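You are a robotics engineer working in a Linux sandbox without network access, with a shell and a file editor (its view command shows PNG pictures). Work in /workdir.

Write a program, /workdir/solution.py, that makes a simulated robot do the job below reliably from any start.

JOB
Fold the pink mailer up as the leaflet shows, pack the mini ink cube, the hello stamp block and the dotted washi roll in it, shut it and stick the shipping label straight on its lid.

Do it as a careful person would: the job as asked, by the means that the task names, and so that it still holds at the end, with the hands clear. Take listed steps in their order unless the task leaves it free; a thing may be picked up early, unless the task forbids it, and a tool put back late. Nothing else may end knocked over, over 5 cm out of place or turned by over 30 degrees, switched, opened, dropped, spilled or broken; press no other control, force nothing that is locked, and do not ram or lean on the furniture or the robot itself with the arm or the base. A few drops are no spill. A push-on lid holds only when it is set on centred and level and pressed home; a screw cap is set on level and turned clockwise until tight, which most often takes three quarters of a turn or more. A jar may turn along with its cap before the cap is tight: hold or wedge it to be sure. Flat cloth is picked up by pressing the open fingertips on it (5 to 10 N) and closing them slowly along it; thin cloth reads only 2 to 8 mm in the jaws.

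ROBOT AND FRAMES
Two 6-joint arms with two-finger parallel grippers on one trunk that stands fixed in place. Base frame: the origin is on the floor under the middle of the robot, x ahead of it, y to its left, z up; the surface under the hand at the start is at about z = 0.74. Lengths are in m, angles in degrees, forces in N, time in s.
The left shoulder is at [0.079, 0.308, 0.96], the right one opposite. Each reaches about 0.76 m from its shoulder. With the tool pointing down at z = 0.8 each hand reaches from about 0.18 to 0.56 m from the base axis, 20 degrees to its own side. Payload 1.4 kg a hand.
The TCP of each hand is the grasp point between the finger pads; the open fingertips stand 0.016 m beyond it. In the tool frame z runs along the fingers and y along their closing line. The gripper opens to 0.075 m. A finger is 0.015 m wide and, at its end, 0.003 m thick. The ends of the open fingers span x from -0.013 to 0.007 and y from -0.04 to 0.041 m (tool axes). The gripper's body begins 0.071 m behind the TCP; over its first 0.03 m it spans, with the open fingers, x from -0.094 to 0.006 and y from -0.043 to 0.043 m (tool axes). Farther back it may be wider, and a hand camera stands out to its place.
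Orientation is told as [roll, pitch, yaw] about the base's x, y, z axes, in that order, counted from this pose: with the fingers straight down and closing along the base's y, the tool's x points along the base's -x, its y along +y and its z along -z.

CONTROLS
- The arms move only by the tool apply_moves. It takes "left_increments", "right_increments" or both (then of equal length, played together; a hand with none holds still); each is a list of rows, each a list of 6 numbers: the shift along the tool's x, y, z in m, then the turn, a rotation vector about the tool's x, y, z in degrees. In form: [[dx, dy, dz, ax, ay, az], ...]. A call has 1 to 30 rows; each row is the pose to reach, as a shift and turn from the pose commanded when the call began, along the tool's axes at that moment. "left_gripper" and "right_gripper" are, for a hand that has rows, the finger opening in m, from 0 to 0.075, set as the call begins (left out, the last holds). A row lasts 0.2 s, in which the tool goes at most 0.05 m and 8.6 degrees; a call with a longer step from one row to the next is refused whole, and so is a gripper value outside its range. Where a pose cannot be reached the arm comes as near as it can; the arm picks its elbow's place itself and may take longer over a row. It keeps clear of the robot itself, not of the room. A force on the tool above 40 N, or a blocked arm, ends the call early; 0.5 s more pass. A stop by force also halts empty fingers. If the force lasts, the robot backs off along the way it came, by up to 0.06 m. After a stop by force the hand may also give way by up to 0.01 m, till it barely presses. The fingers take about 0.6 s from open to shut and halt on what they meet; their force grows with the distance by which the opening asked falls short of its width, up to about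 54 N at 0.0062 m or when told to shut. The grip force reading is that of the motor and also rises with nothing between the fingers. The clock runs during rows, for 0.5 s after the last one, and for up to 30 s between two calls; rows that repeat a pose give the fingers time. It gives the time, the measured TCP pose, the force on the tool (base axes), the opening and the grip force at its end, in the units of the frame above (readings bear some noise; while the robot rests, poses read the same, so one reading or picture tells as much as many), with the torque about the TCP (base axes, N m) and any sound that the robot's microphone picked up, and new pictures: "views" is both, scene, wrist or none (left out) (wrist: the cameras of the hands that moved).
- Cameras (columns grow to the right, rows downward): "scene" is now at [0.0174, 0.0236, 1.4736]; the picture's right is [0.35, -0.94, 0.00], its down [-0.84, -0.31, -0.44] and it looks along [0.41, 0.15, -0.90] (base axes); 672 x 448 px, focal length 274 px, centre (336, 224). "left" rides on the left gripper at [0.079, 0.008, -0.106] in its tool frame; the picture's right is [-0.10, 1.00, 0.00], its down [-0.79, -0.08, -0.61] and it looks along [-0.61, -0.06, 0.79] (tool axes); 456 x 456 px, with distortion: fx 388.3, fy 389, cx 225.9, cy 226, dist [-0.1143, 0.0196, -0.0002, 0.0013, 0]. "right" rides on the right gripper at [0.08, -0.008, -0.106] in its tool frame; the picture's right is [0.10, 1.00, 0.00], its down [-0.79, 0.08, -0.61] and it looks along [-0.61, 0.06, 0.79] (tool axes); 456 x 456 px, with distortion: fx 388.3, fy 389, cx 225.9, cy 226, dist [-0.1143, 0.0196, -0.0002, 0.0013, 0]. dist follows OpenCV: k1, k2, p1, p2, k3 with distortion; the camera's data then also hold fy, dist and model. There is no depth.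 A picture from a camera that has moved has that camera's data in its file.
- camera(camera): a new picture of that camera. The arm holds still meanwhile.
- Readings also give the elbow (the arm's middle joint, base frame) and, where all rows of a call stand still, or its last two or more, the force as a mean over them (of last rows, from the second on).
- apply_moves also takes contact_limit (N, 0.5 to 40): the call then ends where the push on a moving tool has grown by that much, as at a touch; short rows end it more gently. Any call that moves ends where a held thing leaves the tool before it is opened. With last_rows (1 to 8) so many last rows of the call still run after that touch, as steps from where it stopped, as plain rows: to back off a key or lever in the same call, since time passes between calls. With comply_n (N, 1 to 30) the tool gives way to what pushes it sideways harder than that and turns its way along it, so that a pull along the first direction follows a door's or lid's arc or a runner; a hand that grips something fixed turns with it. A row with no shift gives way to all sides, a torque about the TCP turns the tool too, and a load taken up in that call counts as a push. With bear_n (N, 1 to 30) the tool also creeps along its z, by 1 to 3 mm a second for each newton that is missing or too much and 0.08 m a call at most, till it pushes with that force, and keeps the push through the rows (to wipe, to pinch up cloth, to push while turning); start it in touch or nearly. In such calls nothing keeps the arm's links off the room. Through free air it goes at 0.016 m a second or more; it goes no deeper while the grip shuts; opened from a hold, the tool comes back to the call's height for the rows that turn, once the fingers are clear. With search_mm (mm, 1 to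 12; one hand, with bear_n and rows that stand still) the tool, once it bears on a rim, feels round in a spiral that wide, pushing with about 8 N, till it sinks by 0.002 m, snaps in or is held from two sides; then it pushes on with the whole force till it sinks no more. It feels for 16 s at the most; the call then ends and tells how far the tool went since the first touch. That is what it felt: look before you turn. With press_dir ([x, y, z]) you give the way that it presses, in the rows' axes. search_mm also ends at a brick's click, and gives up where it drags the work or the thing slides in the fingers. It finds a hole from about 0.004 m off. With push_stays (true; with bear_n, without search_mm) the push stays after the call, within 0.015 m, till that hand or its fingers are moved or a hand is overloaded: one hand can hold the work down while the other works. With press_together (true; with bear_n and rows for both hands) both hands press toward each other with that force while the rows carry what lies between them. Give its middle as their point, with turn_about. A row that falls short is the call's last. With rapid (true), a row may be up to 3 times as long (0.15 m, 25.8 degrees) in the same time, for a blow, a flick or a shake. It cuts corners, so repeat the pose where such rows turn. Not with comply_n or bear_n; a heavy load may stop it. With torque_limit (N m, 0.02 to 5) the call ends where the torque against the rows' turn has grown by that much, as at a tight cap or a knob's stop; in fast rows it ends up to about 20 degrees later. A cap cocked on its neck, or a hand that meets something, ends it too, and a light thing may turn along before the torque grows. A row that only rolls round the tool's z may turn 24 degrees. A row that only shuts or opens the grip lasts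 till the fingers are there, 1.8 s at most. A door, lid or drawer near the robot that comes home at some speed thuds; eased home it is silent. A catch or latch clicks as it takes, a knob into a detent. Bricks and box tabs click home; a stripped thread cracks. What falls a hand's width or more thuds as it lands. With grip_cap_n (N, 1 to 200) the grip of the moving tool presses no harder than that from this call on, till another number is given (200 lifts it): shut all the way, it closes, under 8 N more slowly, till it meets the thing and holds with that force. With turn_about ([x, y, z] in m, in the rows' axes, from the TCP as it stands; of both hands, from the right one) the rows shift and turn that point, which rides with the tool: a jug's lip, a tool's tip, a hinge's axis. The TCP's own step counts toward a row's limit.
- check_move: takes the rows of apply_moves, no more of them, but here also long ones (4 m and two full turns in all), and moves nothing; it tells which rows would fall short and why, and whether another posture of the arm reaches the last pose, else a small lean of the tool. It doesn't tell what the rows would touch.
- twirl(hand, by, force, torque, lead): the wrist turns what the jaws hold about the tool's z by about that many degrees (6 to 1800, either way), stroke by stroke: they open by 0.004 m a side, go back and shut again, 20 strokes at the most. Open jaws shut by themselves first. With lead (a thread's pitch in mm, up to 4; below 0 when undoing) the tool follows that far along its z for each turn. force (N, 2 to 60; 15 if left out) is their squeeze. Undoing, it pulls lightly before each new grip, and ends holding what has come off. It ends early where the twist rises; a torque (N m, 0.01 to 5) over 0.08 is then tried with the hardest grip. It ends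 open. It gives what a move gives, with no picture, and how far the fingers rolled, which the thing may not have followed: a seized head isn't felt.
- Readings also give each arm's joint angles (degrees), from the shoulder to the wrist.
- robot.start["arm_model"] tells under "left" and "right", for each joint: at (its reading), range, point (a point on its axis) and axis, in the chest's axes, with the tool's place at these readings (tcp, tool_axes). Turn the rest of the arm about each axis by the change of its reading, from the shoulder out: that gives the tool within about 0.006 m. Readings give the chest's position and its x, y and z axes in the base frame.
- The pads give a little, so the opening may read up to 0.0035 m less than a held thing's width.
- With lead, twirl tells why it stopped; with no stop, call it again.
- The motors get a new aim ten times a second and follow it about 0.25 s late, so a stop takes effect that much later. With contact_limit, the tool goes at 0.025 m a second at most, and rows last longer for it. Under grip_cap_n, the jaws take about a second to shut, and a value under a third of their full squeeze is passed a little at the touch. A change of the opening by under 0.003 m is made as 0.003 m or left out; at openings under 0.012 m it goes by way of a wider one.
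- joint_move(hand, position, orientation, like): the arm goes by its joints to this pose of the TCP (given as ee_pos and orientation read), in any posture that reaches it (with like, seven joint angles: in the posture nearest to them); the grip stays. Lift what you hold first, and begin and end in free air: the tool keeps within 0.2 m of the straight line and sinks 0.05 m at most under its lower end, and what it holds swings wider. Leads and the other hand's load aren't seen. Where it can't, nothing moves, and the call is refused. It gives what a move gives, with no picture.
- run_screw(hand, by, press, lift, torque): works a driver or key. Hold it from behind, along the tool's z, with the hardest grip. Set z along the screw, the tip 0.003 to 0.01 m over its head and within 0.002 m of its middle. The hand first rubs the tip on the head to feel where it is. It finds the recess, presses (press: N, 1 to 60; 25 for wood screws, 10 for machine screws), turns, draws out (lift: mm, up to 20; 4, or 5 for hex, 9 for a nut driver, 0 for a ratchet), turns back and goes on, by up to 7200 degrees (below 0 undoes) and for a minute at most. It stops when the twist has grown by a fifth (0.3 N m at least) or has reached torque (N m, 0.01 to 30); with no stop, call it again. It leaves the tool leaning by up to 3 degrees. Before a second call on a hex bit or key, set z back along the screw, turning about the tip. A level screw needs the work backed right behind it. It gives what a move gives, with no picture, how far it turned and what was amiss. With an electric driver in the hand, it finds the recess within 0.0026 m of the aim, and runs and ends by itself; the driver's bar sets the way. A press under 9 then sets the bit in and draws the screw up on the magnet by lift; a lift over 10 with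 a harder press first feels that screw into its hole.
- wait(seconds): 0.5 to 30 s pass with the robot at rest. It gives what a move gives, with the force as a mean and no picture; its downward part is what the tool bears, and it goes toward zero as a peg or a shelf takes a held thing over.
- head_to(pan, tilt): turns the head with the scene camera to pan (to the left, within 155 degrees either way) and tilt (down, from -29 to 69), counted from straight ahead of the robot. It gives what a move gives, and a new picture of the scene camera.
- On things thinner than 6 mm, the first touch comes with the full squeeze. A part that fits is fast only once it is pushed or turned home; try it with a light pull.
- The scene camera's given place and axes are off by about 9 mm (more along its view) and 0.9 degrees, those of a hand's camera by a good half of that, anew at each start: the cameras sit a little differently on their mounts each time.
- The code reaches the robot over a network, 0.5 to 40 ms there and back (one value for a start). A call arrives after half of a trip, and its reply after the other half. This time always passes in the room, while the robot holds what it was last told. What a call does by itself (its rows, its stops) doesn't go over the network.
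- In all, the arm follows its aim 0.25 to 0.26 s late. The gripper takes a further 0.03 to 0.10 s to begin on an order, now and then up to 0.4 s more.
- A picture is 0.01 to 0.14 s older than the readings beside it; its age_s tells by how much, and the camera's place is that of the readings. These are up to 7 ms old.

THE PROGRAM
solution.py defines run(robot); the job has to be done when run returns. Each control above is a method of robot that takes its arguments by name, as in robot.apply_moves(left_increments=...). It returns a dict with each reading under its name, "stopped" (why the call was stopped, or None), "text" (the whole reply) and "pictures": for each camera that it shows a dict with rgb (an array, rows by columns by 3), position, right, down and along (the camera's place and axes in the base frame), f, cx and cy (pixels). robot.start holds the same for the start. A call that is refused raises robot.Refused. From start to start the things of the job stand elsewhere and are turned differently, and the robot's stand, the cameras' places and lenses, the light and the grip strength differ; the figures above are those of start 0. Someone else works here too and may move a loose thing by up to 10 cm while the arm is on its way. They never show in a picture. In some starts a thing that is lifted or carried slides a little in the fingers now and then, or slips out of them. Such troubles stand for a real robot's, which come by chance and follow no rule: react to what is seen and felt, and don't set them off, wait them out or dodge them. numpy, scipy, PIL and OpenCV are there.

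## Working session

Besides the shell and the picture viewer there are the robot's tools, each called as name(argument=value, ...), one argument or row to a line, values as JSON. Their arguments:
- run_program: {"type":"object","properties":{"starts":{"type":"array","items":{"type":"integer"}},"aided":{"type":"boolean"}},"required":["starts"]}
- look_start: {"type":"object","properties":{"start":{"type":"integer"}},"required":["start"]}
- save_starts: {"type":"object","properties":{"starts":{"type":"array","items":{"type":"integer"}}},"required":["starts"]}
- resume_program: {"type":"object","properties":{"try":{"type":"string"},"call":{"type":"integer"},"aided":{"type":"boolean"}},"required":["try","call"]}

Start 0 reads:
time: 0.0
left_ee_pos: [0.328, 0.4281, 0.9642]
left_orientation: [0.5, 0.2, 0.3]
left_wrist_force: [1.7, 0.0, -0.4]
left_ft_torque: [0.01, 0.01, 0.02]
left_finger_gap: 0.075
left_grasp_force: 0.0
left_joint angles: [-22.1, 14.4, 0.0, 92.0, 73.7, 90.5, -21.8]
left_elbow: [0.1389, 0.332, 1.2161]
right_ee_pos: [0.272, -0.0019, 0.9645]
right_orientation: [0.3, 0.2, 0.4]
right_wrist_force: [0.4, -0.4, -0.5]
right_ft_torque: [0.01, -0.01, -0.03]
right_finger_gap: 0.075
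right_grasp_force: 0.1
right_joint angles: [49.3, 27.2, 0.0, 74.3, 78.4, 89.7, 48.9]
right_elbow: [0.1521, -0.1928, 1.1949]
chest position: [0.0001, -0.0001, 0.96]
chest axes: [[1.0, -0.0002, 0.0], [0.0002, 1.0, 0.0], [0.0, 0.0, 1.0]]
head pan, tilt: [20.4, 63.9]
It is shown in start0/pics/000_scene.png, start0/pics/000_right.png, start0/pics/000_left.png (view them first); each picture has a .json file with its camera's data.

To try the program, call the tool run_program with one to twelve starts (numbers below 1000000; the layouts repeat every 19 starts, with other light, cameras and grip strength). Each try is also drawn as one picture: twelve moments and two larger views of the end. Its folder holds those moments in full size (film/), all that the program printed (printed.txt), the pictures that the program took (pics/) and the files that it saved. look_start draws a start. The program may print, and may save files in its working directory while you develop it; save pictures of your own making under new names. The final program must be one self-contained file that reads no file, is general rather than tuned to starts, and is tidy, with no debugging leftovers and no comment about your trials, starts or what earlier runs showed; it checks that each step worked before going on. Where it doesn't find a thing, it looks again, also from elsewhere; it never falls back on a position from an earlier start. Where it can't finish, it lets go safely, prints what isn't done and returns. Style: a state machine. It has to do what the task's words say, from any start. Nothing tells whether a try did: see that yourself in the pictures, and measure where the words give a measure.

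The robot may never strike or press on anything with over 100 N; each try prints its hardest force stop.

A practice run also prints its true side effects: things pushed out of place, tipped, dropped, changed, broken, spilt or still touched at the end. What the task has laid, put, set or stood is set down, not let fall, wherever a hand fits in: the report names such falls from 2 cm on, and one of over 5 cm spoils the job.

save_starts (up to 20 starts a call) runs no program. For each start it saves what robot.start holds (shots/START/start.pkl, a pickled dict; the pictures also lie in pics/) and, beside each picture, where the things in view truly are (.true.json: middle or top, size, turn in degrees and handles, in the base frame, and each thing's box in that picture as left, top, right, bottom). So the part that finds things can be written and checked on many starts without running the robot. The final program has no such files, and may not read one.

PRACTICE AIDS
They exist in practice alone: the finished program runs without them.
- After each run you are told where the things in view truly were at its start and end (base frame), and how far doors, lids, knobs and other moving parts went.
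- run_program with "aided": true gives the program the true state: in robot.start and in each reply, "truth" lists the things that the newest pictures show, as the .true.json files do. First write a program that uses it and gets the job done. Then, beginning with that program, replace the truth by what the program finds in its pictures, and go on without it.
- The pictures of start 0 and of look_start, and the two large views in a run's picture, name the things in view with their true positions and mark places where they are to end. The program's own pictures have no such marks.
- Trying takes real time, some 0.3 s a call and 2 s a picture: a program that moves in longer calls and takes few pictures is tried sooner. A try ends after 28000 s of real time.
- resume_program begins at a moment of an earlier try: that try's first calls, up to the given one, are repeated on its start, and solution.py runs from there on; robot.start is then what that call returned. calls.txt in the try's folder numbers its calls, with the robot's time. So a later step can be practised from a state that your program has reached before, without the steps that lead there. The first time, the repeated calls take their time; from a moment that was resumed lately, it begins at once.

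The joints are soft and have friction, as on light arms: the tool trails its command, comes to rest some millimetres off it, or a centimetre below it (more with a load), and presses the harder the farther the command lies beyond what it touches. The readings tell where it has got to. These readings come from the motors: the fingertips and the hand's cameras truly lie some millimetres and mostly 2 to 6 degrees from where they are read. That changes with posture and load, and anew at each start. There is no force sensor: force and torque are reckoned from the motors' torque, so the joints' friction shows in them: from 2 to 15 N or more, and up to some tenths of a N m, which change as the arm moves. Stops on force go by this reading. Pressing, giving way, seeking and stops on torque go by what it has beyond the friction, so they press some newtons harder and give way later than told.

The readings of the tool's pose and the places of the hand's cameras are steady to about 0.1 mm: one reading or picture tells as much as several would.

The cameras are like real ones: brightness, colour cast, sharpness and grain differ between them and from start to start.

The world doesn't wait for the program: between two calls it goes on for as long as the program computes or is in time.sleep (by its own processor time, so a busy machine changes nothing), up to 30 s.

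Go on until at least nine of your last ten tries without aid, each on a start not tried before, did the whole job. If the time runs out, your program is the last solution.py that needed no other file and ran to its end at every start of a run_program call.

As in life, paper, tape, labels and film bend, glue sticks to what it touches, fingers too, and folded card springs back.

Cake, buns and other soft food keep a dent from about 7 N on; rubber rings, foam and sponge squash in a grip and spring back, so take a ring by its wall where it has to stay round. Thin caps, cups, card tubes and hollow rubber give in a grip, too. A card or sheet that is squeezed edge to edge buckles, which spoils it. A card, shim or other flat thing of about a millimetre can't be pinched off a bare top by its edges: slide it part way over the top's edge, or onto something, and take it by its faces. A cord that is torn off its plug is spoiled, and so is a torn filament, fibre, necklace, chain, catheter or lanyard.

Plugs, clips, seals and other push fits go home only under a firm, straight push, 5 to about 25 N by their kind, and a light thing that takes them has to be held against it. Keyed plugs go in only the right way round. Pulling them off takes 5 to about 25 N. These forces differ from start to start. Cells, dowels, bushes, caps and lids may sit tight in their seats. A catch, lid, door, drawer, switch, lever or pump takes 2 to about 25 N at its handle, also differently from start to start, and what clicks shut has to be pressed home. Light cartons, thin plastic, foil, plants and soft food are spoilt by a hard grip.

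```bash
cd /workdir; ls -laR . | head -50; cat start0/pics/*.json; nproc; free -g; python3 -c "import cv2, numpy, scipy; print(cv2.__version__, numpy.__version__, scipy.__version__)"
```

```text
.:
total 16
drwxr-xr-x  4 agent agent 4096 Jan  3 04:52 .
drwxr-xr-x 22 root  root  4096 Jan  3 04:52 ..
drwxr-xr-x  2 agent agent 4096 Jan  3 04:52 pics
drwxr-xr-x  3 agent agent 4096 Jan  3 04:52 start0

./pics:
total 8
drwxr-xr-x 2 agent agent 4096 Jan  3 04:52 .
drwxr-xr-x 4 agent agent 4096 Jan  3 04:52 ..

./start0:
total 12
drwxr-xr-x 3 agent agent 4096 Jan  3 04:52 .
drwxr-xr-x 4 agent agent 4096 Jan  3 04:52 ..
drwxr-xr-x 2 agent agent 4096 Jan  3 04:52 pics

./start0/pics:
total 1080
drwxr-xr-x 2 agent agent   4096 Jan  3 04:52 .
drwxr-xr-x 3 agent agent   4096 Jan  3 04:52 ..
-rw-r--r-- 1 agent agent    278 Jan  1  1970 000_left.json
-rw-r--r-- 1 agent agent 278924 Jan  1  1970 000_left.png
-rw-r--r-- 1 agent agent    275 Jan  1  1970 000_right.json
-rw-r--r-- 1 agent agent 310778 Jan  1  1970 000_right.png
-rw-r--r-- 1 agent agent    198 Jan  1  1970 000_scene.json
-rw-r--r-- 1 agent agent 489875 Jan  1  1970 000_scene.png
{"position": [0.2495, 0.4342, 1.0705], "right": [0.0925, 0.9957, 0.0077], "down": [0.7897, -0.0781, 0.6085], "along": [0.6064, -0.0502, -0.7935], "f": 388.3, "cx": 225.9, "cy": 226.0, "fy": 389.0, "dist": [-0.1143, 0.0196, -0.0002, 0.0013, 0], "model": "radial", "age_s": 0.019}{"position": [0.1914, -0.0102, 1.0714], "right": [-0.1043, 0.9946, 0.0043], "down": [0.7883, 0.08, 0.6101], "along": [0.6064, 0.067, -0.7923], "f": 388.3, "cx": 225.9, "cy": 226.0, "fy": 389.0, "dist": [-0.1143, 0.0196, -0.0002, 0.0013, 0], "model": "radial", "age_s": 0.047}{"position": [0.0174, 0.0236, 1.4736], "right": [0.3489, -0.9371, 0.0], "down": [-0.8419, -0.3135, -0.4392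], "along": [0.4116, 0.1533, -0.8984], "f": 273.7, "cx": 336.0, "cy": 224.0, "age_s": 0.053}2
               total        used        free      shared  buff/cache   available
Mem:               3           0           3           0           0           3
Swap:              0           0           0
4.12.0 2.3.5 1.16.1
```

View /workdir/start0/pics/000_scene.png

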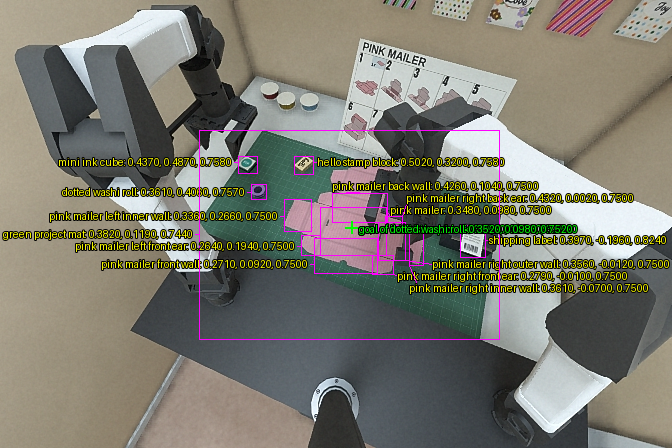

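View /workdir/start0/pics/000_right.png

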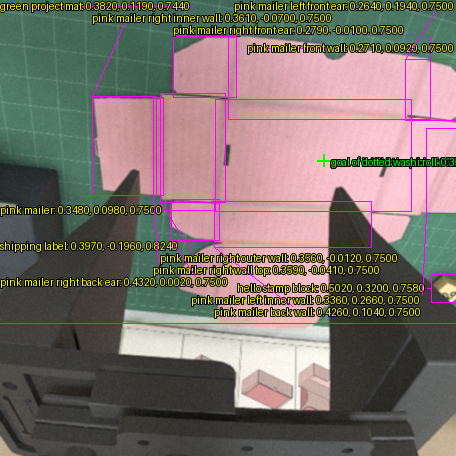

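View /workdir/start0/pics/000_left.png

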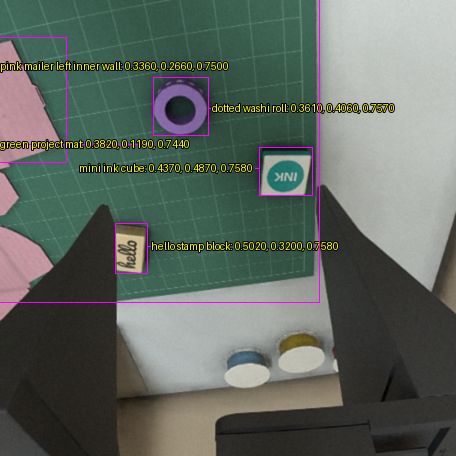

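save_starts(
  starts=[0,1,2,3,4,5,6,7,8,9,10,11,12,13,14,15,16,17,18],
)

```text
shots/0: start.pkl, pics/000_scene.true.json, pics/000_right.true.json, pics/000_left.true.json
shots/1: start.pkl, pics/000_scene.true.json, pics/000_right.true.json, pics/000_left.true.json
shots/2: start.pkl, pics/000_scene.true.json, pics/000_right.true.json, pics/000_left.true.json
shots/3: start.pkl, pics/000_scene.true.json, pics/000_right.true.json, pics/000_left.true.json
shots/4: start.pkl, pics/000_scene.true.json, pics/000_right.true.json, pics/000_left.true.json
shots/5: start.pkl, pics/000_scene.true.json, pics/000_right.true.json, pics/000_left.true.json
shots/6: start.pkl, pics/000_scene.true.json, pics/000_right.true.json, pics/000_left.true.json
shots/7: start.pkl, pics/000_scene.true.json, pics/000_right.true.json, pics/000_left.true.json
shots/8: start.pkl, pics/000_scene.true.json, pics/000_right.true.json, pics/000_left.true.json
shots/9: start.pkl, pics/000_scene.true.json, pics/000_right.true.json, pics/000_left.true.json
shots/10: start.pkl, pics/000_scene.true.json, pics/000_right.true.json, pics/000_left.true.json
shots/11: start.pkl, pics/000_scene.true.json, pics/000_right.true.json, pics/000_left.true.json
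shots/12: start.pkl, pics/000_scene.true.json, pics/000_right.true.json, pics/000_left.true.json
shots/13: start.pkl, pics/000_scene.true.json, pics/000_right.true.json, pics/000_left.true.json
shots/14: start.pkl, pics/000_scene.true.json, pics/000_right.true.json, pics/000_left.true.json
shots/15: start.pkl, pics/000_scene.true.json, pics/000_right.true.json, pics/000_left.true.json
shots/16: start.pkl, pics/000_scene.true.json, pics/000_right.true.json, pics/000_left.true.json
shots/17: start.pkl, pics/000_scene.true.json, pics/000_right.true.json, pics/000_left.true.json
shots/18: start.pkl, pics/000_scene.true.json, pics/000_right.true.json, pics/000_left.true.json
```

look_start(
  start=1,
)

```text
time: 0.0
left_ee_pos: [0.3072, 0.2463, 1.0245]
left_orientation: [-0.4, 0.2, 0.0]
left_wrist_force: [0.7, -0.1, 0.4]
left_ft_torque: [0.03, -0.02, -0.01]
left_finger_gap: 0.0749
left_grasp_force: 0.1
left_joint angles: [10.2, 6.0, 0.0, 88.1, 86.0, 89.6, 10.2]
left_elbow: [0.1071, 0.292, 1.2229]
right_ee_pos: [0.2641, -0.063, 0.965]
right_orientation: [0.6, 0.2, 0.2]
right_wrist_force: [0.5, -1.0, 0.0]
right_ft_torque: [0.0, -0.01, -0.02]
right_finger_gap: 0.0749
right_grasp_force: 0.1
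right_joint angles: [43.4, 15.4, 0.0, 90.5, 73.8, 89.4, 43.2]
right_elbow: [0.125, -0.2379, 1.2141]
chest position: [-0.0001, 0.0001, 0.9599]
chest axes: [[1.0, -0.0002, 0.0], [0.0002, 1.0, 0.0], [0.0, 0.0, 1.0]]
head pan, tilt: [5.2, 60.2]
pictures: runs/002_start1/pics/000_scene.png, runs/002_start1/pics/000_right.png, runs/002_start1/pics/000_left.png
```

```bash
cd /workdir; python3 -c "
import json
d=json.load(open('shots/0/pics/000_scene.true.json'))
print(type(d))
if isinstance(d,dict):
    for k,v in d.items(): print(k,v)
else:
    for v in d: print(v)
"; python3 -c "
import pickle
d=pickle.load(open('/workdir/shots/0/start.pkl','rb'))
for k,v in d.items():
    if k!='pictures': print(k,':',v)
"
```

```text
<class 'dict'>
time_s 0.0
things [{'name': 'pink mailer', 'centre': [0.348, 0.098, 0.75], 'size': [0.166, 0.103, 0.003], 'yaw': -86.0, 'tilt': 0, 'foot_top_z': [0.749, 0.752], 'box': [320, 207, 386, 255]}, {'name': 'mini ink cube', 'centre': [0.437, 0.487, 0.758], 'size': [0.042, 0.042, 0.018], 'yaw': -99.0, 'tilt': 0, 'foot_top_z': [0.749, 0.767], 'box': [238, 156, 257, 173]}, {'name': 'pink mailer inside', 'top': [0.352, 0.098, 0.752], 'size': [0.122, 0.076], 'yaw': -86.0}, {'name': 'hello stamp block', 'centre': [0.502, 0.32, 0.758], 'size': [0.052, 0.034, 0.019], 'yaw': 161.0, 'tilt': 0, 'foot_top_z': [0.749, 0.768], 'box': [294, 156, 313, 174]}, {'name': 'dotted washi roll', 'centre': [0.361, 0.406, 0.757], 'size': [0.042, 0.04, 0.017], 'yaw': 118.0, 'tilt': 0, 'foot_top_z': [0.749, 0.766], 'box': [251, 184, 266, 199]}, {'name': 'shipping label', 'centre': [0.397, -0.196, 0.824], 'size': [0.05, 0.075, 0.0], 'yaw': -90.0, 'tilt': 0, 'foot_top_z': [0.824, 0.825], 'box': [460, 225, 485, 257]}, {'name': 'pink mailer right front ear', 'centre': [0.279, -0.01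, 0.75], 'handles': [[0.284, -0.026, 0.75]], 'moves': 'turns', 'axis': [-1.0, -0.07, 0.0], 'pivot': [0.276, 0.013, 0.75], 'now': -0.0, 'shut_open': [90.0, 0.0], 'box': [372, 255, 393, 274]}, {'name': 'pink mailer front wall', 'centre': [0.271, 0.092, 0.75], 'moves': 'turns', 'axis': [-0.07, 1.0, 0.0], 'pivot': [0.297, 0.094, 0.75], 'now': 0.0, 'shut_open': [90.0, 0.0], 'box': [314, 238, 377, 273]}, {'name': 'pink mailer right outer wall', 'centre': [0.356, -0.012, 0.75], 'moves': 'turns', 'axis': [-1.0, -0.07, 0.0], 'pivot': [0.354, 0.015, 0.75], 'now': 0.0, 'shut_open': [90.0, 0.0], 'box': [378, 222, 405, 260]}, {'name': 'pink mailer right wall top', 'centre': [0.359, -0.041, 0.75], 'moves': 'turns', 'axis': [-1.0, -0.07, 0.0], 'pivot': [0.358, -0.038, 0.75], 'now': -0.0, 'shut_open': [90.0, 0.0]}, {'name': 'pink mailer right inner wall', 'centre': [0.361, -0.07, 0.75], 'handles': [[0.362, -0.089, 0.75]], 'moves': 'turns', 'axis': [-1.0, -0.07, 0.0], 'pivot': [0.359, -0.045, 0.75], 'now': -0.0, 'shut_open': [90.0, 0.0], 'box': [409, 230, 423, 265]}, {'name': 'pink mailer right back ear', 'centre': [0.432, 0.002, 0.75], 'handles': [[0.43, -0.016, 0.75]], 'moves': 'turns', 'axis': [-1.0, -0.07, 0.0], 'pivot': [0.433, 0.024, 0.75], 'now': 0.0, 'shut_open': [90.0, 0.0], 'box': [385, 216, 402, 225]}, {'name': 'pink mailer left inner wall', 'centre': [0.336, 0.266, 0.75], 'handles': [[0.335, 0.285, 0.75]], 'moves': 'turns', 'axis': [1.0, 0.07, 0.0], 'pivot': [0.338, 0.241, 0.75], 'now': -0.0, 'shut_open': [90.0, 0.0], 'box': [284, 199, 311, 231]}, {'name': 'green project mat', 'centre': [0.382, 0.119, 0.744], 'size': [0.8, 0.42, 0.009], 'yaw': -90.0, 'tilt': 0, 'foot_top_z': [0.74, 0.749], 'box': [199, 130, 499, 339]}, {'name': 'pink mailer back wall', 'centre': [0.426, 0.104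, 0.75], 'moves': 'turns', 'axis': [0.07, -1.0, 0.0], 'pivot': [0.4, 0.102, 0.75], 'now': -0.0, 'shut_open': [90.0, 0.0], 'box': [332, 193, 387, 222]}, {'name': 'pink mailer left front ear', 'centre': [0.264, 0.194, 0.75], 'handles': [[0.267, 0.212, 0.75]], 'moves': 'turns', 'axis': [1.0, 0.07, 0.0], 'pivot': [0.264, 0.172, 0.75], 'now': -0.0, 'shut_open': [90.0, 0.0], 'box': [301, 235, 320, 255]}]
stopped : None
text : time: 0.0
left_ee_pos: [0.328, 0.4281, 0.9642]
left_orientation: [0.5, 0.2, 0.3]
left_wrist_force: [1.7, 0.0, -0.4]
left_ft_torque: [0.01, 0.01, 0.02]
left_finger_gap: 0.075
left_grasp_force: 0.0
left_joint angles: [-22.1, 14.4, 0.0, 92.0, 73.7, 90.5, -21.8]
left_elbow: [0.1389, 0.332, 1.2161]
right_ee_pos: [0.272, -0.0019, 0.9645]
right_orientation: [0.3, 0.2, 0.4]
right_wrist_force: [0.4, -0.4, -0.5]
right_ft_torque: [0.01, -0.01, -0.03]
right_finger_gap: 0.075
right_grasp_force: 0.1
right_joint angles: [49.3, 27.2, 0.0, 74.3, 78.4, 89.7, 48.9]
right_elbow: [0.1521, -0.1928, 1.1949]
chest position: [0.0001, -0.0001, 0.96]
chest axes: [[1.0, -0.0002, 0.0], [0.0002, 1.0, 0.0], [0.0, 0.0, 1.0]]
head pan, tilt: [20.4, 63.9]
time : 0.0
left_ee_pos : [0.328, 0.4281, 0.9642]
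left_orientation : [0.5, 0.2, 0.3]
left_wrist_force : [1.7, 0.0, -0.4]
left_ft_torque : [0.01, 0.01, 0.02]
left_finger_gap : 0.075
left_grasp_force : 0.0
left_joint angles : [-22.1, 14.4, 0.0, 92.0, 73.7, 90.5, -21.8]
left_elbow : [0.1389, 0.332, 1.2161]
right_ee_pos : [0.272, -0.0019, 0.9645]
right_orientation : [0.3, 0.2, 0.4]
right_wrist_force : [0.4, -0.4, -0.5]
right_ft_torque : [0.01, -0.01, -0.03]
right_finger_gap : 0.075
right_grasp_force : 0.1
right_joint angles : [49.3, 27.2, 0.0, 74.3, 78.4, 89.7, 48.9]
right_elbow : [0.1521, -0.1928, 1.1949]
chest position : [0.0001, -0.0001, 0.96]
chest axes : [[1.0, -0.0002, 0.0], [0.0002, 1.0, 0.0], [0.0, 0.0, 1.0]]
head pan, tilt : [20.4, 63.9]
arm_model : {'left': {'at': [-22.1, 14.36, 0.0, 91.96, 73.69, 90.52, -21.84], 'range': [[-148.0, 173.0], [-88.0, 118.0], [0.0, 0.0], [2.0, 175.0], [-88.0, 88.0], [2.0, 178.0], [-118.0, 118.0]], 'point': [[0.06, 0.3, -0.0409], [0.0785, 0.3075, 0.0], [0.0785, 0.3075, 0.0], [0.1392, 0.3321, 0.2558], [0.3727, 0.427, 0.2445], [0.4092, 0.4418, 0.1704], [0.3725, 0.4273, 0.1352]], 'axis': [[0.0, 0.0, -1.0], [-0.3763, 0.9265, 0.0], [0.0, 0.0, 0.0], [-0.3763, 0.9265, 0.0], [-0.3763, 0.9265, 0.0], [0.9265, 0.3763, -0.0003], [0.0037, -0.0083, 1.0]], 'slides': [False, False, False, False, False, False, False], 'tcp': [0.328, 0.4282, 0.0043], 'tool_axes': [[-1.0, -0.0046, 0.0036], [-0.0046, 1.0, 0.0083], [-0.0037, 0.0083, -1.0]]}, 'right': {'at': [49.26, 27.23, 0.0, 74.32, 78.36, 89.72, 48.89], 'range': [[-148.0, 173.0], [-88.0, 118.0], [0.0, 0.0], [2.0, 175.0], [-88.0, 88.0], [2.0, 178.0], [-118.0, 118.0]], 'point': [[0.06, -0.3, -0.0409], [0.073, -0.2848, 0.0], [0.073, -0.2848, 0.0], [0.1519, -0.1933, 0.2347], [0.3164, -0.0023, 0.2445], [0.3422, 0.0277, 0.1705], [0.3164, -0.0021, 0.1352]], 'axis':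 [[0.0, 0.0, 1.0], [-0.7577, 0.6526, 0.0], [0.0, 0.0, 0.0], [-0.7577, 0.6526, 0.0], [-0.7577, 0.6526, 0.0], [-0.6526, -0.7577, -0.0016], [-0.0027, 0.0044, -1.0]], 'slides': [False, False, False, False, False, False, False], 'tcp': [0.272, -0.0018, 0.0043], 'tool_axes': [[-1.0, -0.0065, 0.0027], [-0.0065, 1.0, 0.0045], [-0.0027, 0.0044, -1.0]]}}
```

View /workdir/runs/002_start1/pics/000_scene.png

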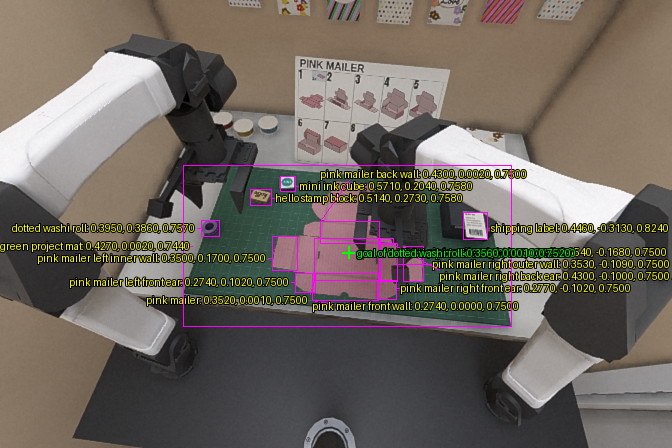

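```bash
cd /workdir; mkdir -p dev tmp; cat > dev/tab.py <<'E'
import json,pickle,numpy as np,cv2
names=set()
for s in range(19):
    T={}
    for c in ['scene','left','right']:
        for t in json.load(open(f'shots/{s}/pics/000_{c}.true.json'))['things']:
            T[t['name']]=t
    names|=set(T)
    def f(n):
        t=T.get(n)
        return f"{t['centre'][0]:.3f},{t['centre'][1]:.3f},{t['centre'][2]:.3f} y{t['yaw']:.0f}" if t else '-'
    print(s,'M',f('pink mailer'),T['pink mailer']['size'],'| ink',f('mini ink cube'),'| st',f('hello stamp block'),'| w',f('dotted washi roll'),'| L',f('shipping label'),'| mat',f('green project mat'))
print(sorted(names))
ims=[pickle.load(open(f'shots/{s}/start.pkl','rb'))['pictures']['scene']['rgb'] for s in range(19)]
for k in range(2):
    g=np.vstack([np.hstack(ims[1+k*9+3*r:1+k*9+3*r+3]) for r in range(3)])
    cv2.imwrite(f'tmp/all{k}.png',g[...,::-1])
E
python3 dev/tab.py
```

```text
0 M 0.348,0.098,0.750 y-86 [0.166, 0.103, 0.003] | ink 0.437,0.487,0.758 y-99 | st 0.502,0.320,0.758 y161 | w 0.361,0.406,0.757 y118 | L 0.397,-0.196,0.824 y-90 | mat 0.382,0.119,0.744 y-90
1 M 0.352,0.001,0.750 y-89 [0.166, 0.103, 0.003] | ink 0.571,0.204,0.758 y100 | st 0.514,0.273,0.758 y81 | w 0.395,0.386,0.757 y137 | L 0.446,-0.313,0.824 y-89 | mat 0.427,0.002,0.744 y-89
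2 M 0.341,0.043,0.750 y-93 [0.166, 0.103, 0.003] | ink 0.498,0.384,0.758 y-16 | st 0.541,0.198,0.758 y-128 | w 0.280,0.331,0.757 y128 | L 0.396,-0.226,0.824 y-89 | mat -
3 M 0.244,0.058,0.750 y-89 [0.166, 0.103, 0.003] | ink 0.448,0.404,0.758 y-136 | st 0.343,0.413,0.758 y-12 | w 0.476,0.325,0.757 y-48 | L 0.339,-0.256,0.824 y-89 | mat 0.319,0.059,0.744 y-89
4 M 0.295,0.103,0.750 y-90 [0.166, 0.103, 0.003] | ink 0.412,0.479,0.758 y32 | st 0.394,0.366,0.758 y89 | w 0.526,0.377,0.757 y-125 | L 0.385,-0.212,0.824 y-90 | mat 0.370,0.103,0.744 y-90
5 M 0.287,-0.031,0.750 y-90 [0.166, 0.103, 0.003] | ink 0.496,0.133,0.758 y-40 | st 0.270,0.340,0.758 y53 | w 0.304,0.220,0.757 y138 | L 0.378,-0.345,0.824 y-90 | mat -
6 M 0.377,0.034,0.750 y155 [0.166, 0.103, 0.003] | ink 0.418,0.385,0.758 y-140 | st 0.264,0.382,0.758 y72 | w 0.537,0.180,0.757 y-10 | L 0.396,-0.290,0.824 y-89 | mat 0.374,0.024,0.744 y-89
7 M 0.256,0.020,0.750 y-91 [0.166, 0.103, 0.003] | ink 0.497,0.242,0.758 y91 | st 0.347,0.230,0.758 y-2 | w 0.482,0.120,0.757 y-74 | L 0.343,-0.296,0.824 y-91 | mat -
8 M 0.293,-0.016,0.750 y-90 [0.166, 0.103, 0.003] | ink 0.407,0.316,0.758 y-170 | st 0.334,0.298,0.758 y-136 | w 0.516,0.162,0.757 y-178 | L 0.383,-0.331,0.824 y-90 | mat -
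9 M 0.394,0.002,0.750 y-89 [0.166, 0.103, 0.003] | ink 0.301,0.192,0.758 y-7 | st 0.609,0.216,0.758 y114 | w 0.438,0.296,0.757 y-146 | L 0.490,-0.312,0.824 y-89 | mat 0.469,0.003,0.744 y-89
10 M 0.254,-0.219,0.750 y-132 [0.166, 0.103, 0.003] | ink 0.367,0.056,0.758 y-145 | st 0.507,-0.019,0.758 y69 | w 0.536,-0.205,0.757 y-79 | L 0.038,-0.501,0.824 y-135 | mat -
11 M 0.319,-0.081,0.750 y-97 [0.166, 0.103, 0.003] | ink 0.203,0.204,0.758 y-34 | st 0.421,0.188,0.758 y83 | w 0.300,0.301,0.757 y8 | L 0.381,-0.309,0.824 y-92 | mat -
12 M 0.361,0.146,0.750 y-104 [0.166, 0.103, 0.003] | ink 0.250,0.336,0.758 y-121 | st 0.501,0.469,0.758 y121 | w 0.519,0.283,0.757 y-36 | L 0.428,-0.197,0.824 y-91 | mat -
13 M 0.279,0.040,0.750 y-86 [0.166, 0.103, 0.003] | ink 0.271,0.296,0.758 y-9 | st 0.264,0.374,0.758 y89 | w 0.369,0.250,0.757 y78 | L 0.337,-0.306,0.824 y-90 | mat 0.322,0.009,0.744 y-90
14 M 0.477,0.015,0.750 y-149 [0.166, 0.103, 0.003] | ink 0.322,0.149,0.758 y-54 | st 0.491,0.210,0.758 y96 | w - | L 0.477,-0.369,0.824 y-91 | mat 0.468,-0.054,0.744 y-91
15 M 0.424,-0.052,0.750 y121 [0.166, 0.103, 0.003] | ink 0.198,0.212,0.758 y45 | st 0.294,0.180,0.758 y-162 | w 0.420,0.172,0.757 y-10 | L 0.383,-0.375,0.824 y-91 | mat 0.374,-0.060,0.744 y-91
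16 M 0.437,0.053,0.750 y154 [0.166, 0.103, 0.003] | ink 0.251,0.228,0.758 y41 | st 0.445,0.405,0.758 y101 | w 0.523,0.264,0.757 y-74 | L 0.428,-0.281,0.824 y-92 | mat 0.421,0.034,0.744 y-92
17 M 0.356,0.047,0.750 y-38 [0.166, 0.103, 0.003] | ink 0.216,0.363,0.758 y49 | st 0.359,0.422,0.758 y49 | w 0.475,0.342,0.757 y177 | L 0.385,-0.231,0.824 y-90 | mat 0.367,0.084,0.744 y-90
18 M 0.470,0.014,0.750 y-100 [0.166, 0.103, 0.003] | ink 0.478,0.261,0.758 y-173 | st 0.599,0.241,0.758 y-39 | w 0.341,0.332,0.757 y127 | L 0.537,-0.295,0.824 y-90 | mat 0.519,0.020,0.744 y-90
['dotted washi roll', 'green project mat', 'hello stamp block', 'label feeder', 'mailer leaflet', 'mini ink cube', 'pink mailer', 'pink mailer back wall', 'pink mailer front wall', 'pink mailer inside', 'pink mailer left back ear', 'pink mailer left front ear', 'pink mailer left inner wall', 'pink mailer left lid wing', 'pink mailer left outer wall', 'pink mailer left wall top', 'pink mailer lid', 'pink mailer right back ear', 'pink mailer right front ear', 'pink mailer right inner wall', 'pink mailer right lid wing', 'pink mailer right outer wall', 'pink mailer right wall top', 'pink mailer tuck flap', 'shipping label']
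```

View /workdir/tmp/all0.png

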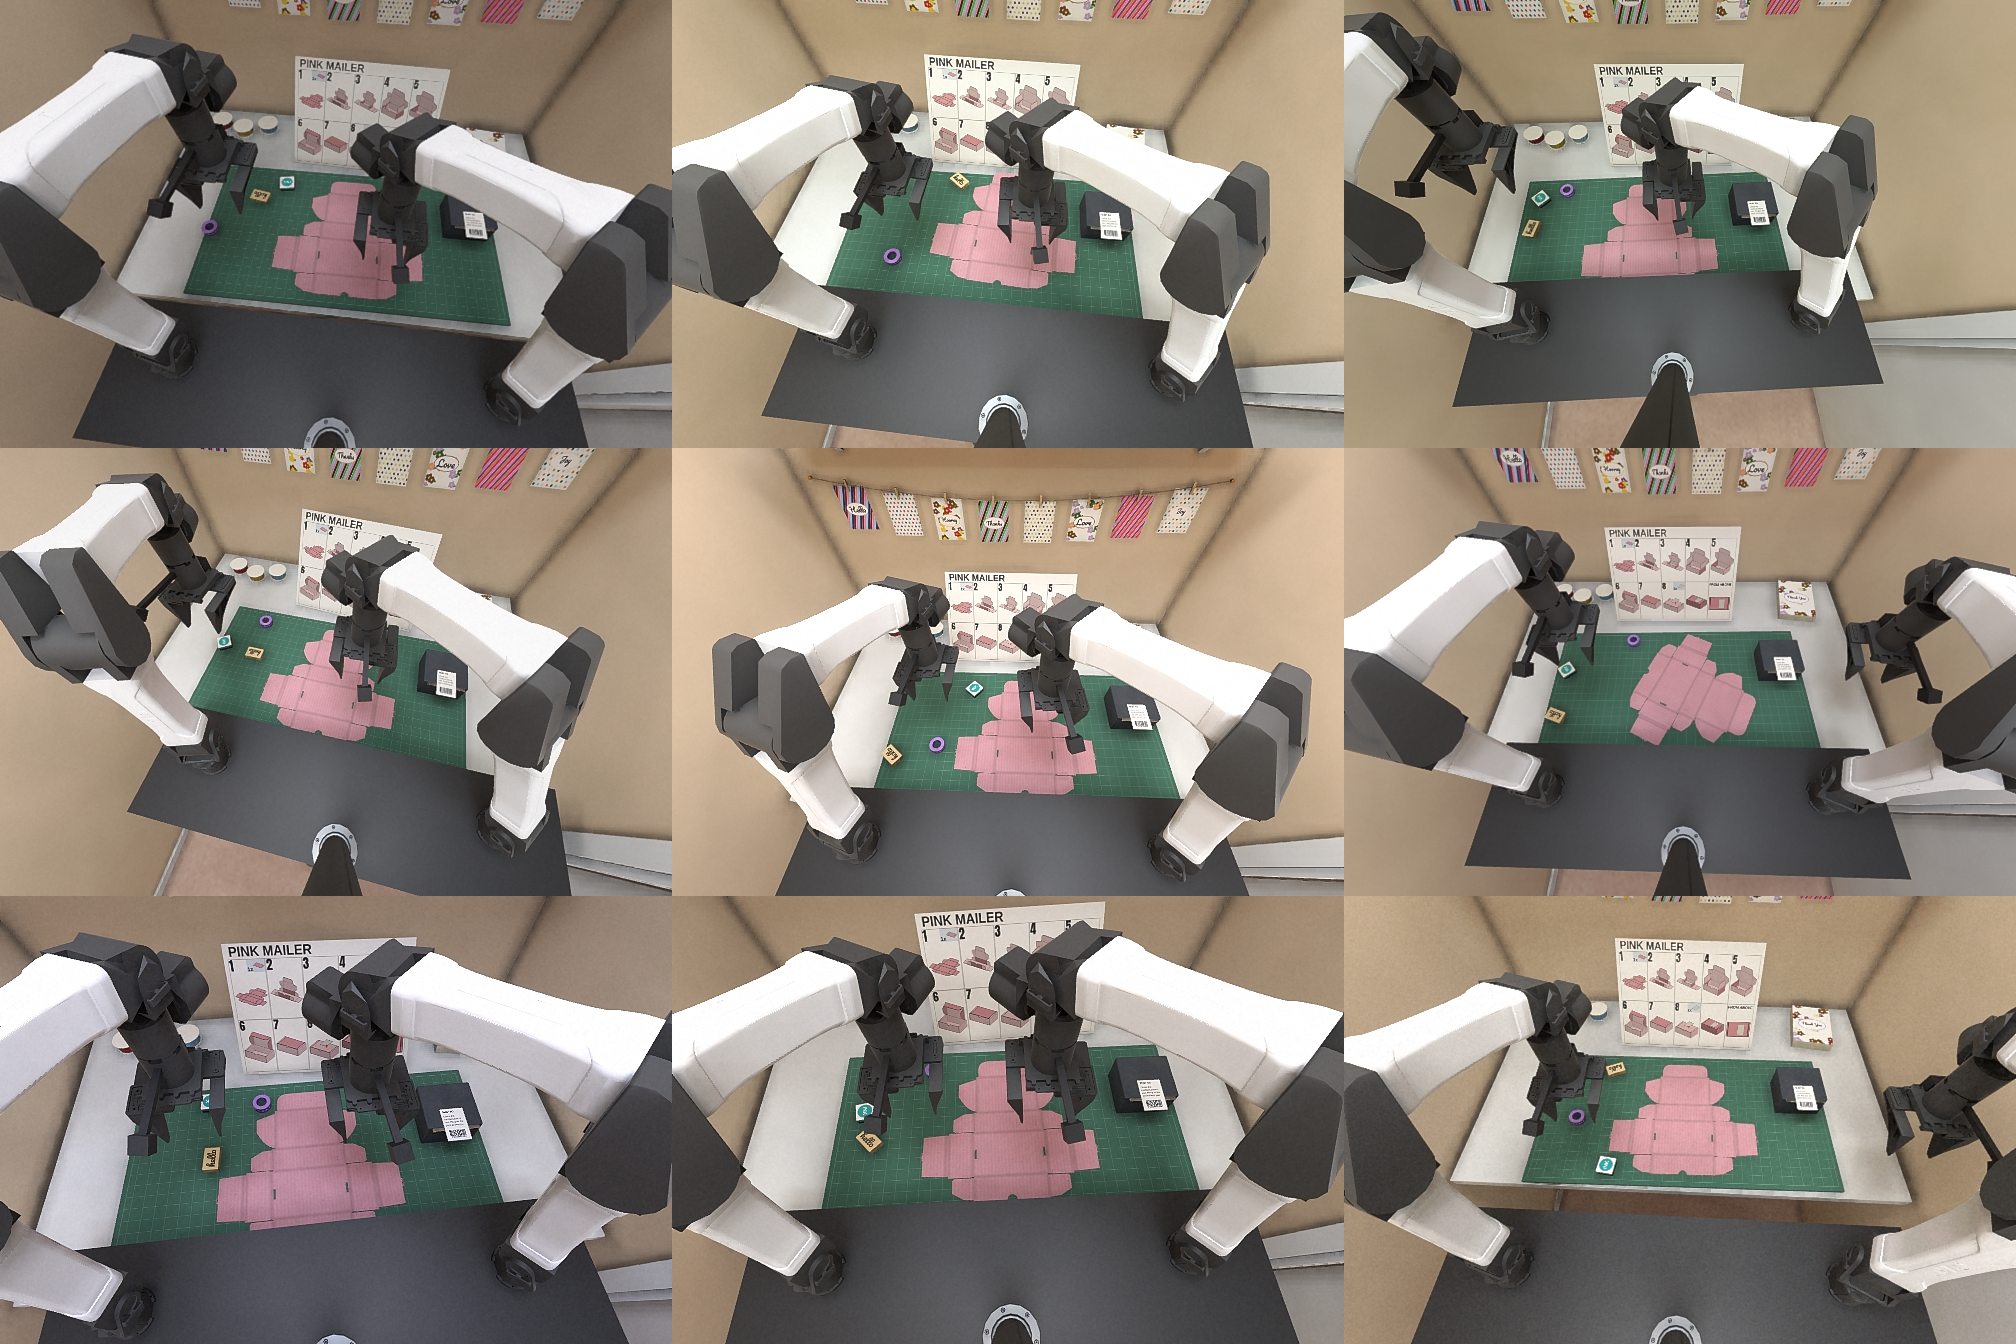

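View /workdir/tmp/all1.png

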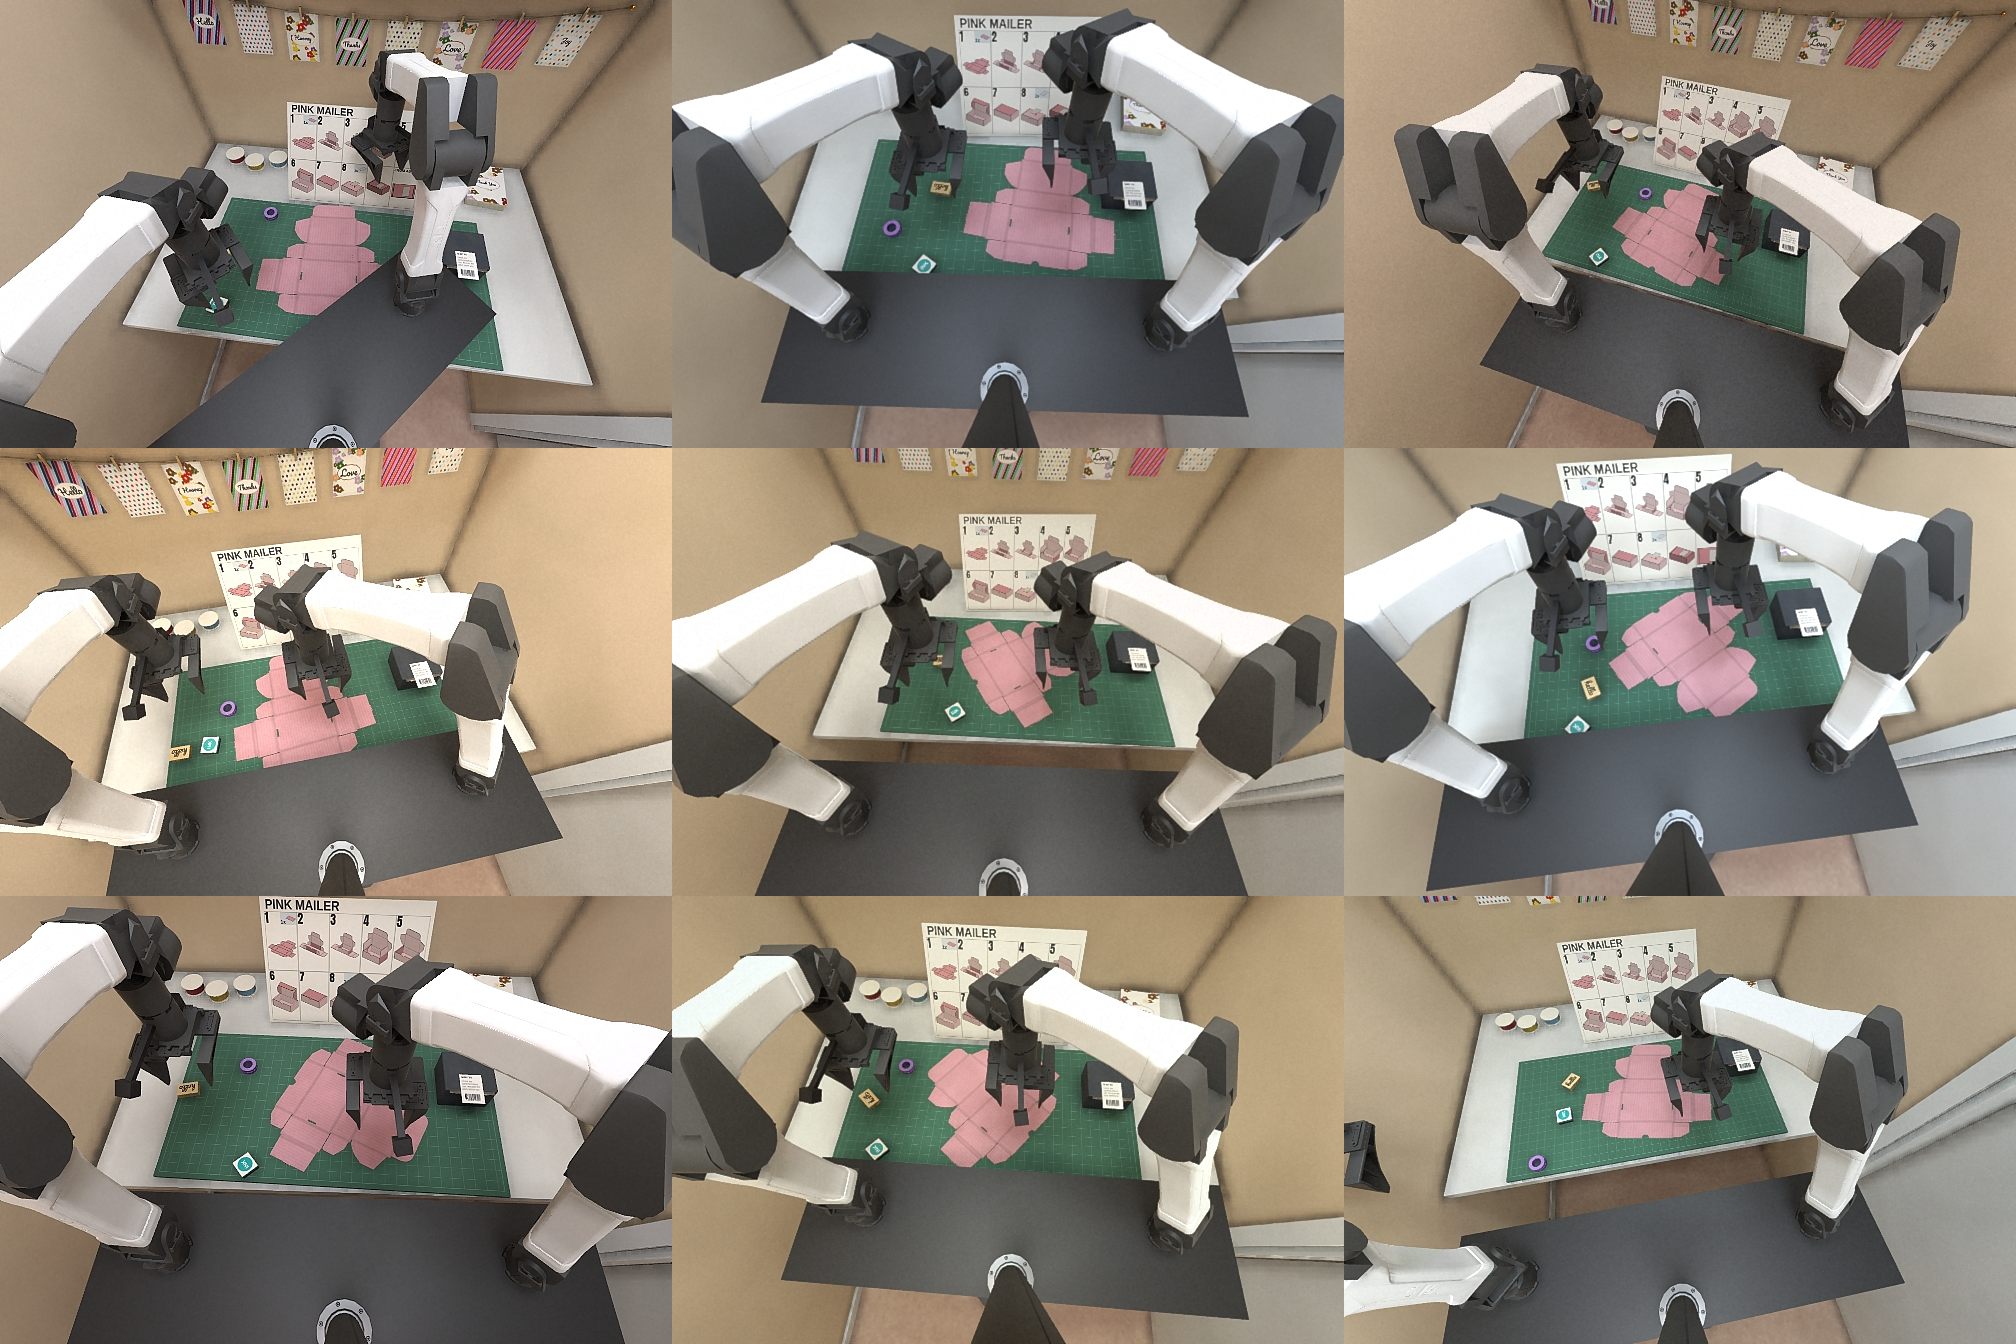

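```bash
cd /workdir; python3 -c "
import json
T={}
for c in ['scene','left','right']:
  for t in json.load(open('shots/9/pics/000_%s.true.json'%c))['things']: T[t['name']]=t
for k in sorted(T):
  t=T[k]; t.pop('box',None); print(t)
"
```

```text
{'name': 'dotted washi roll', 'centre': [0.438, 0.296, 0.757], 'size': [0.042, 0.04, 0.017], 'yaw': -146.0, 'tilt': 0, 'foot_top_z': [0.749, 0.766]}
{'name': 'green project mat', 'centre': [0.469, 0.003, 0.744], 'size': [0.8, 0.42, 0.009], 'yaw': -89.0, 'tilt': 0, 'foot_top_z': [0.74, 0.749]}
{'name': 'hello stamp block', 'centre': [0.609, 0.216, 0.758], 'size': [0.052, 0.034, 0.019], 'yaw': 114.0, 'tilt': 0, 'foot_top_z': [0.749, 0.768]}
{'name': 'label feeder', 'centre': [0.535, -0.311, 0.786], 'size': [0.12, 0.118, 0.075], 'yaw': -89.0, 'tilt': 0, 'foot_top_z': [0.749, 0.824]}
{'name': 'mini ink cube', 'centre': [0.301, 0.192, 0.758], 'size': [0.042, 0.042, 0.018], 'yaw': -7.0, 'tilt': 0, 'foot_top_z': [0.749, 0.767]}
{'name': 'pink mailer', 'centre': [0.394, 0.002, 0.75], 'size': [0.166, 0.103, 0.003], 'yaw': -89.0, 'tilt': 0, 'foot_top_z': [0.749, 0.752]}
{'name': 'pink mailer back wall', 'centre': [0.473, 0.003, 0.75], 'moves': 'turns', 'axis': [0.01, -1.0, 0.0], 'pivot': [0.446, 0.003, 0.75], 'now': -0.0, 'shut_open': [90.0, 0.0]}
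{'name': 'pink mailer front wall', 'centre': [0.317, 0.001, 0.75], 'moves': 'turns', 'axis': [-0.01, 1.0, 0.0], 'pivot': [0.343, 0.001, 0.75], 'now': 0.0, 'shut_open': [90.0, 0.0]}
{'name': 'pink mailer inside', 'top': [0.398, 0.002, 0.752], 'size': [0.122, 0.076], 'yaw': -89.0}
{'name': 'pink mailer left back ear', 'centre': [0.469, 0.105, 0.75], 'handles': [[0.465, 0.123, 0.75]], 'moves': 'turns', 'axis': [1.0, 0.01, 0.0], 'pivot': [0.472, 0.083, 0.75], 'now': 0.0, 'shut_open': [90.0, 0.0]}
{'name': 'pink mailer left front ear', 'centre': [0.316, 0.103, 0.75], 'handles': [[0.32, 0.12, 0.75]], 'moves': 'turns', 'axis': [1.0, 0.01, 0.0], 'pivot': [0.314, 0.081, 0.75], 'now': -0.0, 'shut_open': [90.0, 0.0]}
{'name': 'pink mailer left inner wall', 'centre': [0.392, 0.171, 0.75], 'handles': [[0.392, 0.189, 0.75]], 'moves': 'turns', 'axis': [1.0, 0.01, 0.0], 'pivot': [0.392, 0.145, 0.75], 'now': -0.0, 'shut_open': [90.0, 0.0]}
{'name': 'pink mailer left lid wing', 'centre': [0.548, 0.095, 0.75], 'handles': [[0.559, 0.113, 0.75]], 'moves': 'turns', 'axis': [1.0, 0.01, 0.0], 'pivot': [0.546, 0.076, 0.75], 'now': 0.0, 'shut_open': [90.0, 0.0]}
{'name': 'pink mailer left outer wall', 'centre': [0.393, 0.112, 0.75], 'moves': 'turns', 'axis': [1.0, 0.01, 0.0], 'pivot': [0.393, 0.085, 0.75], 'now': 0.0, 'shut_open': [90.0, 0.0]}
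{'name': 'pink mailer left wall top', 'centre': [0.392, 0.142, 0.75], 'moves': 'turns', 'axis': [1.0, 0.01, 0.0], 'pivot': [0.392, 0.138, 0.75], 'now': -0.0, 'shut_open': [90.0, 0.0]}
{'name': 'shipping label', 'centre': [0.49, -0.312, 0.824], 'size': [0.05, 0.075, 0.0], 'yaw': -89.0, 'tilt': 0, 'foot_top_z': [0.824, 0.825]}
```

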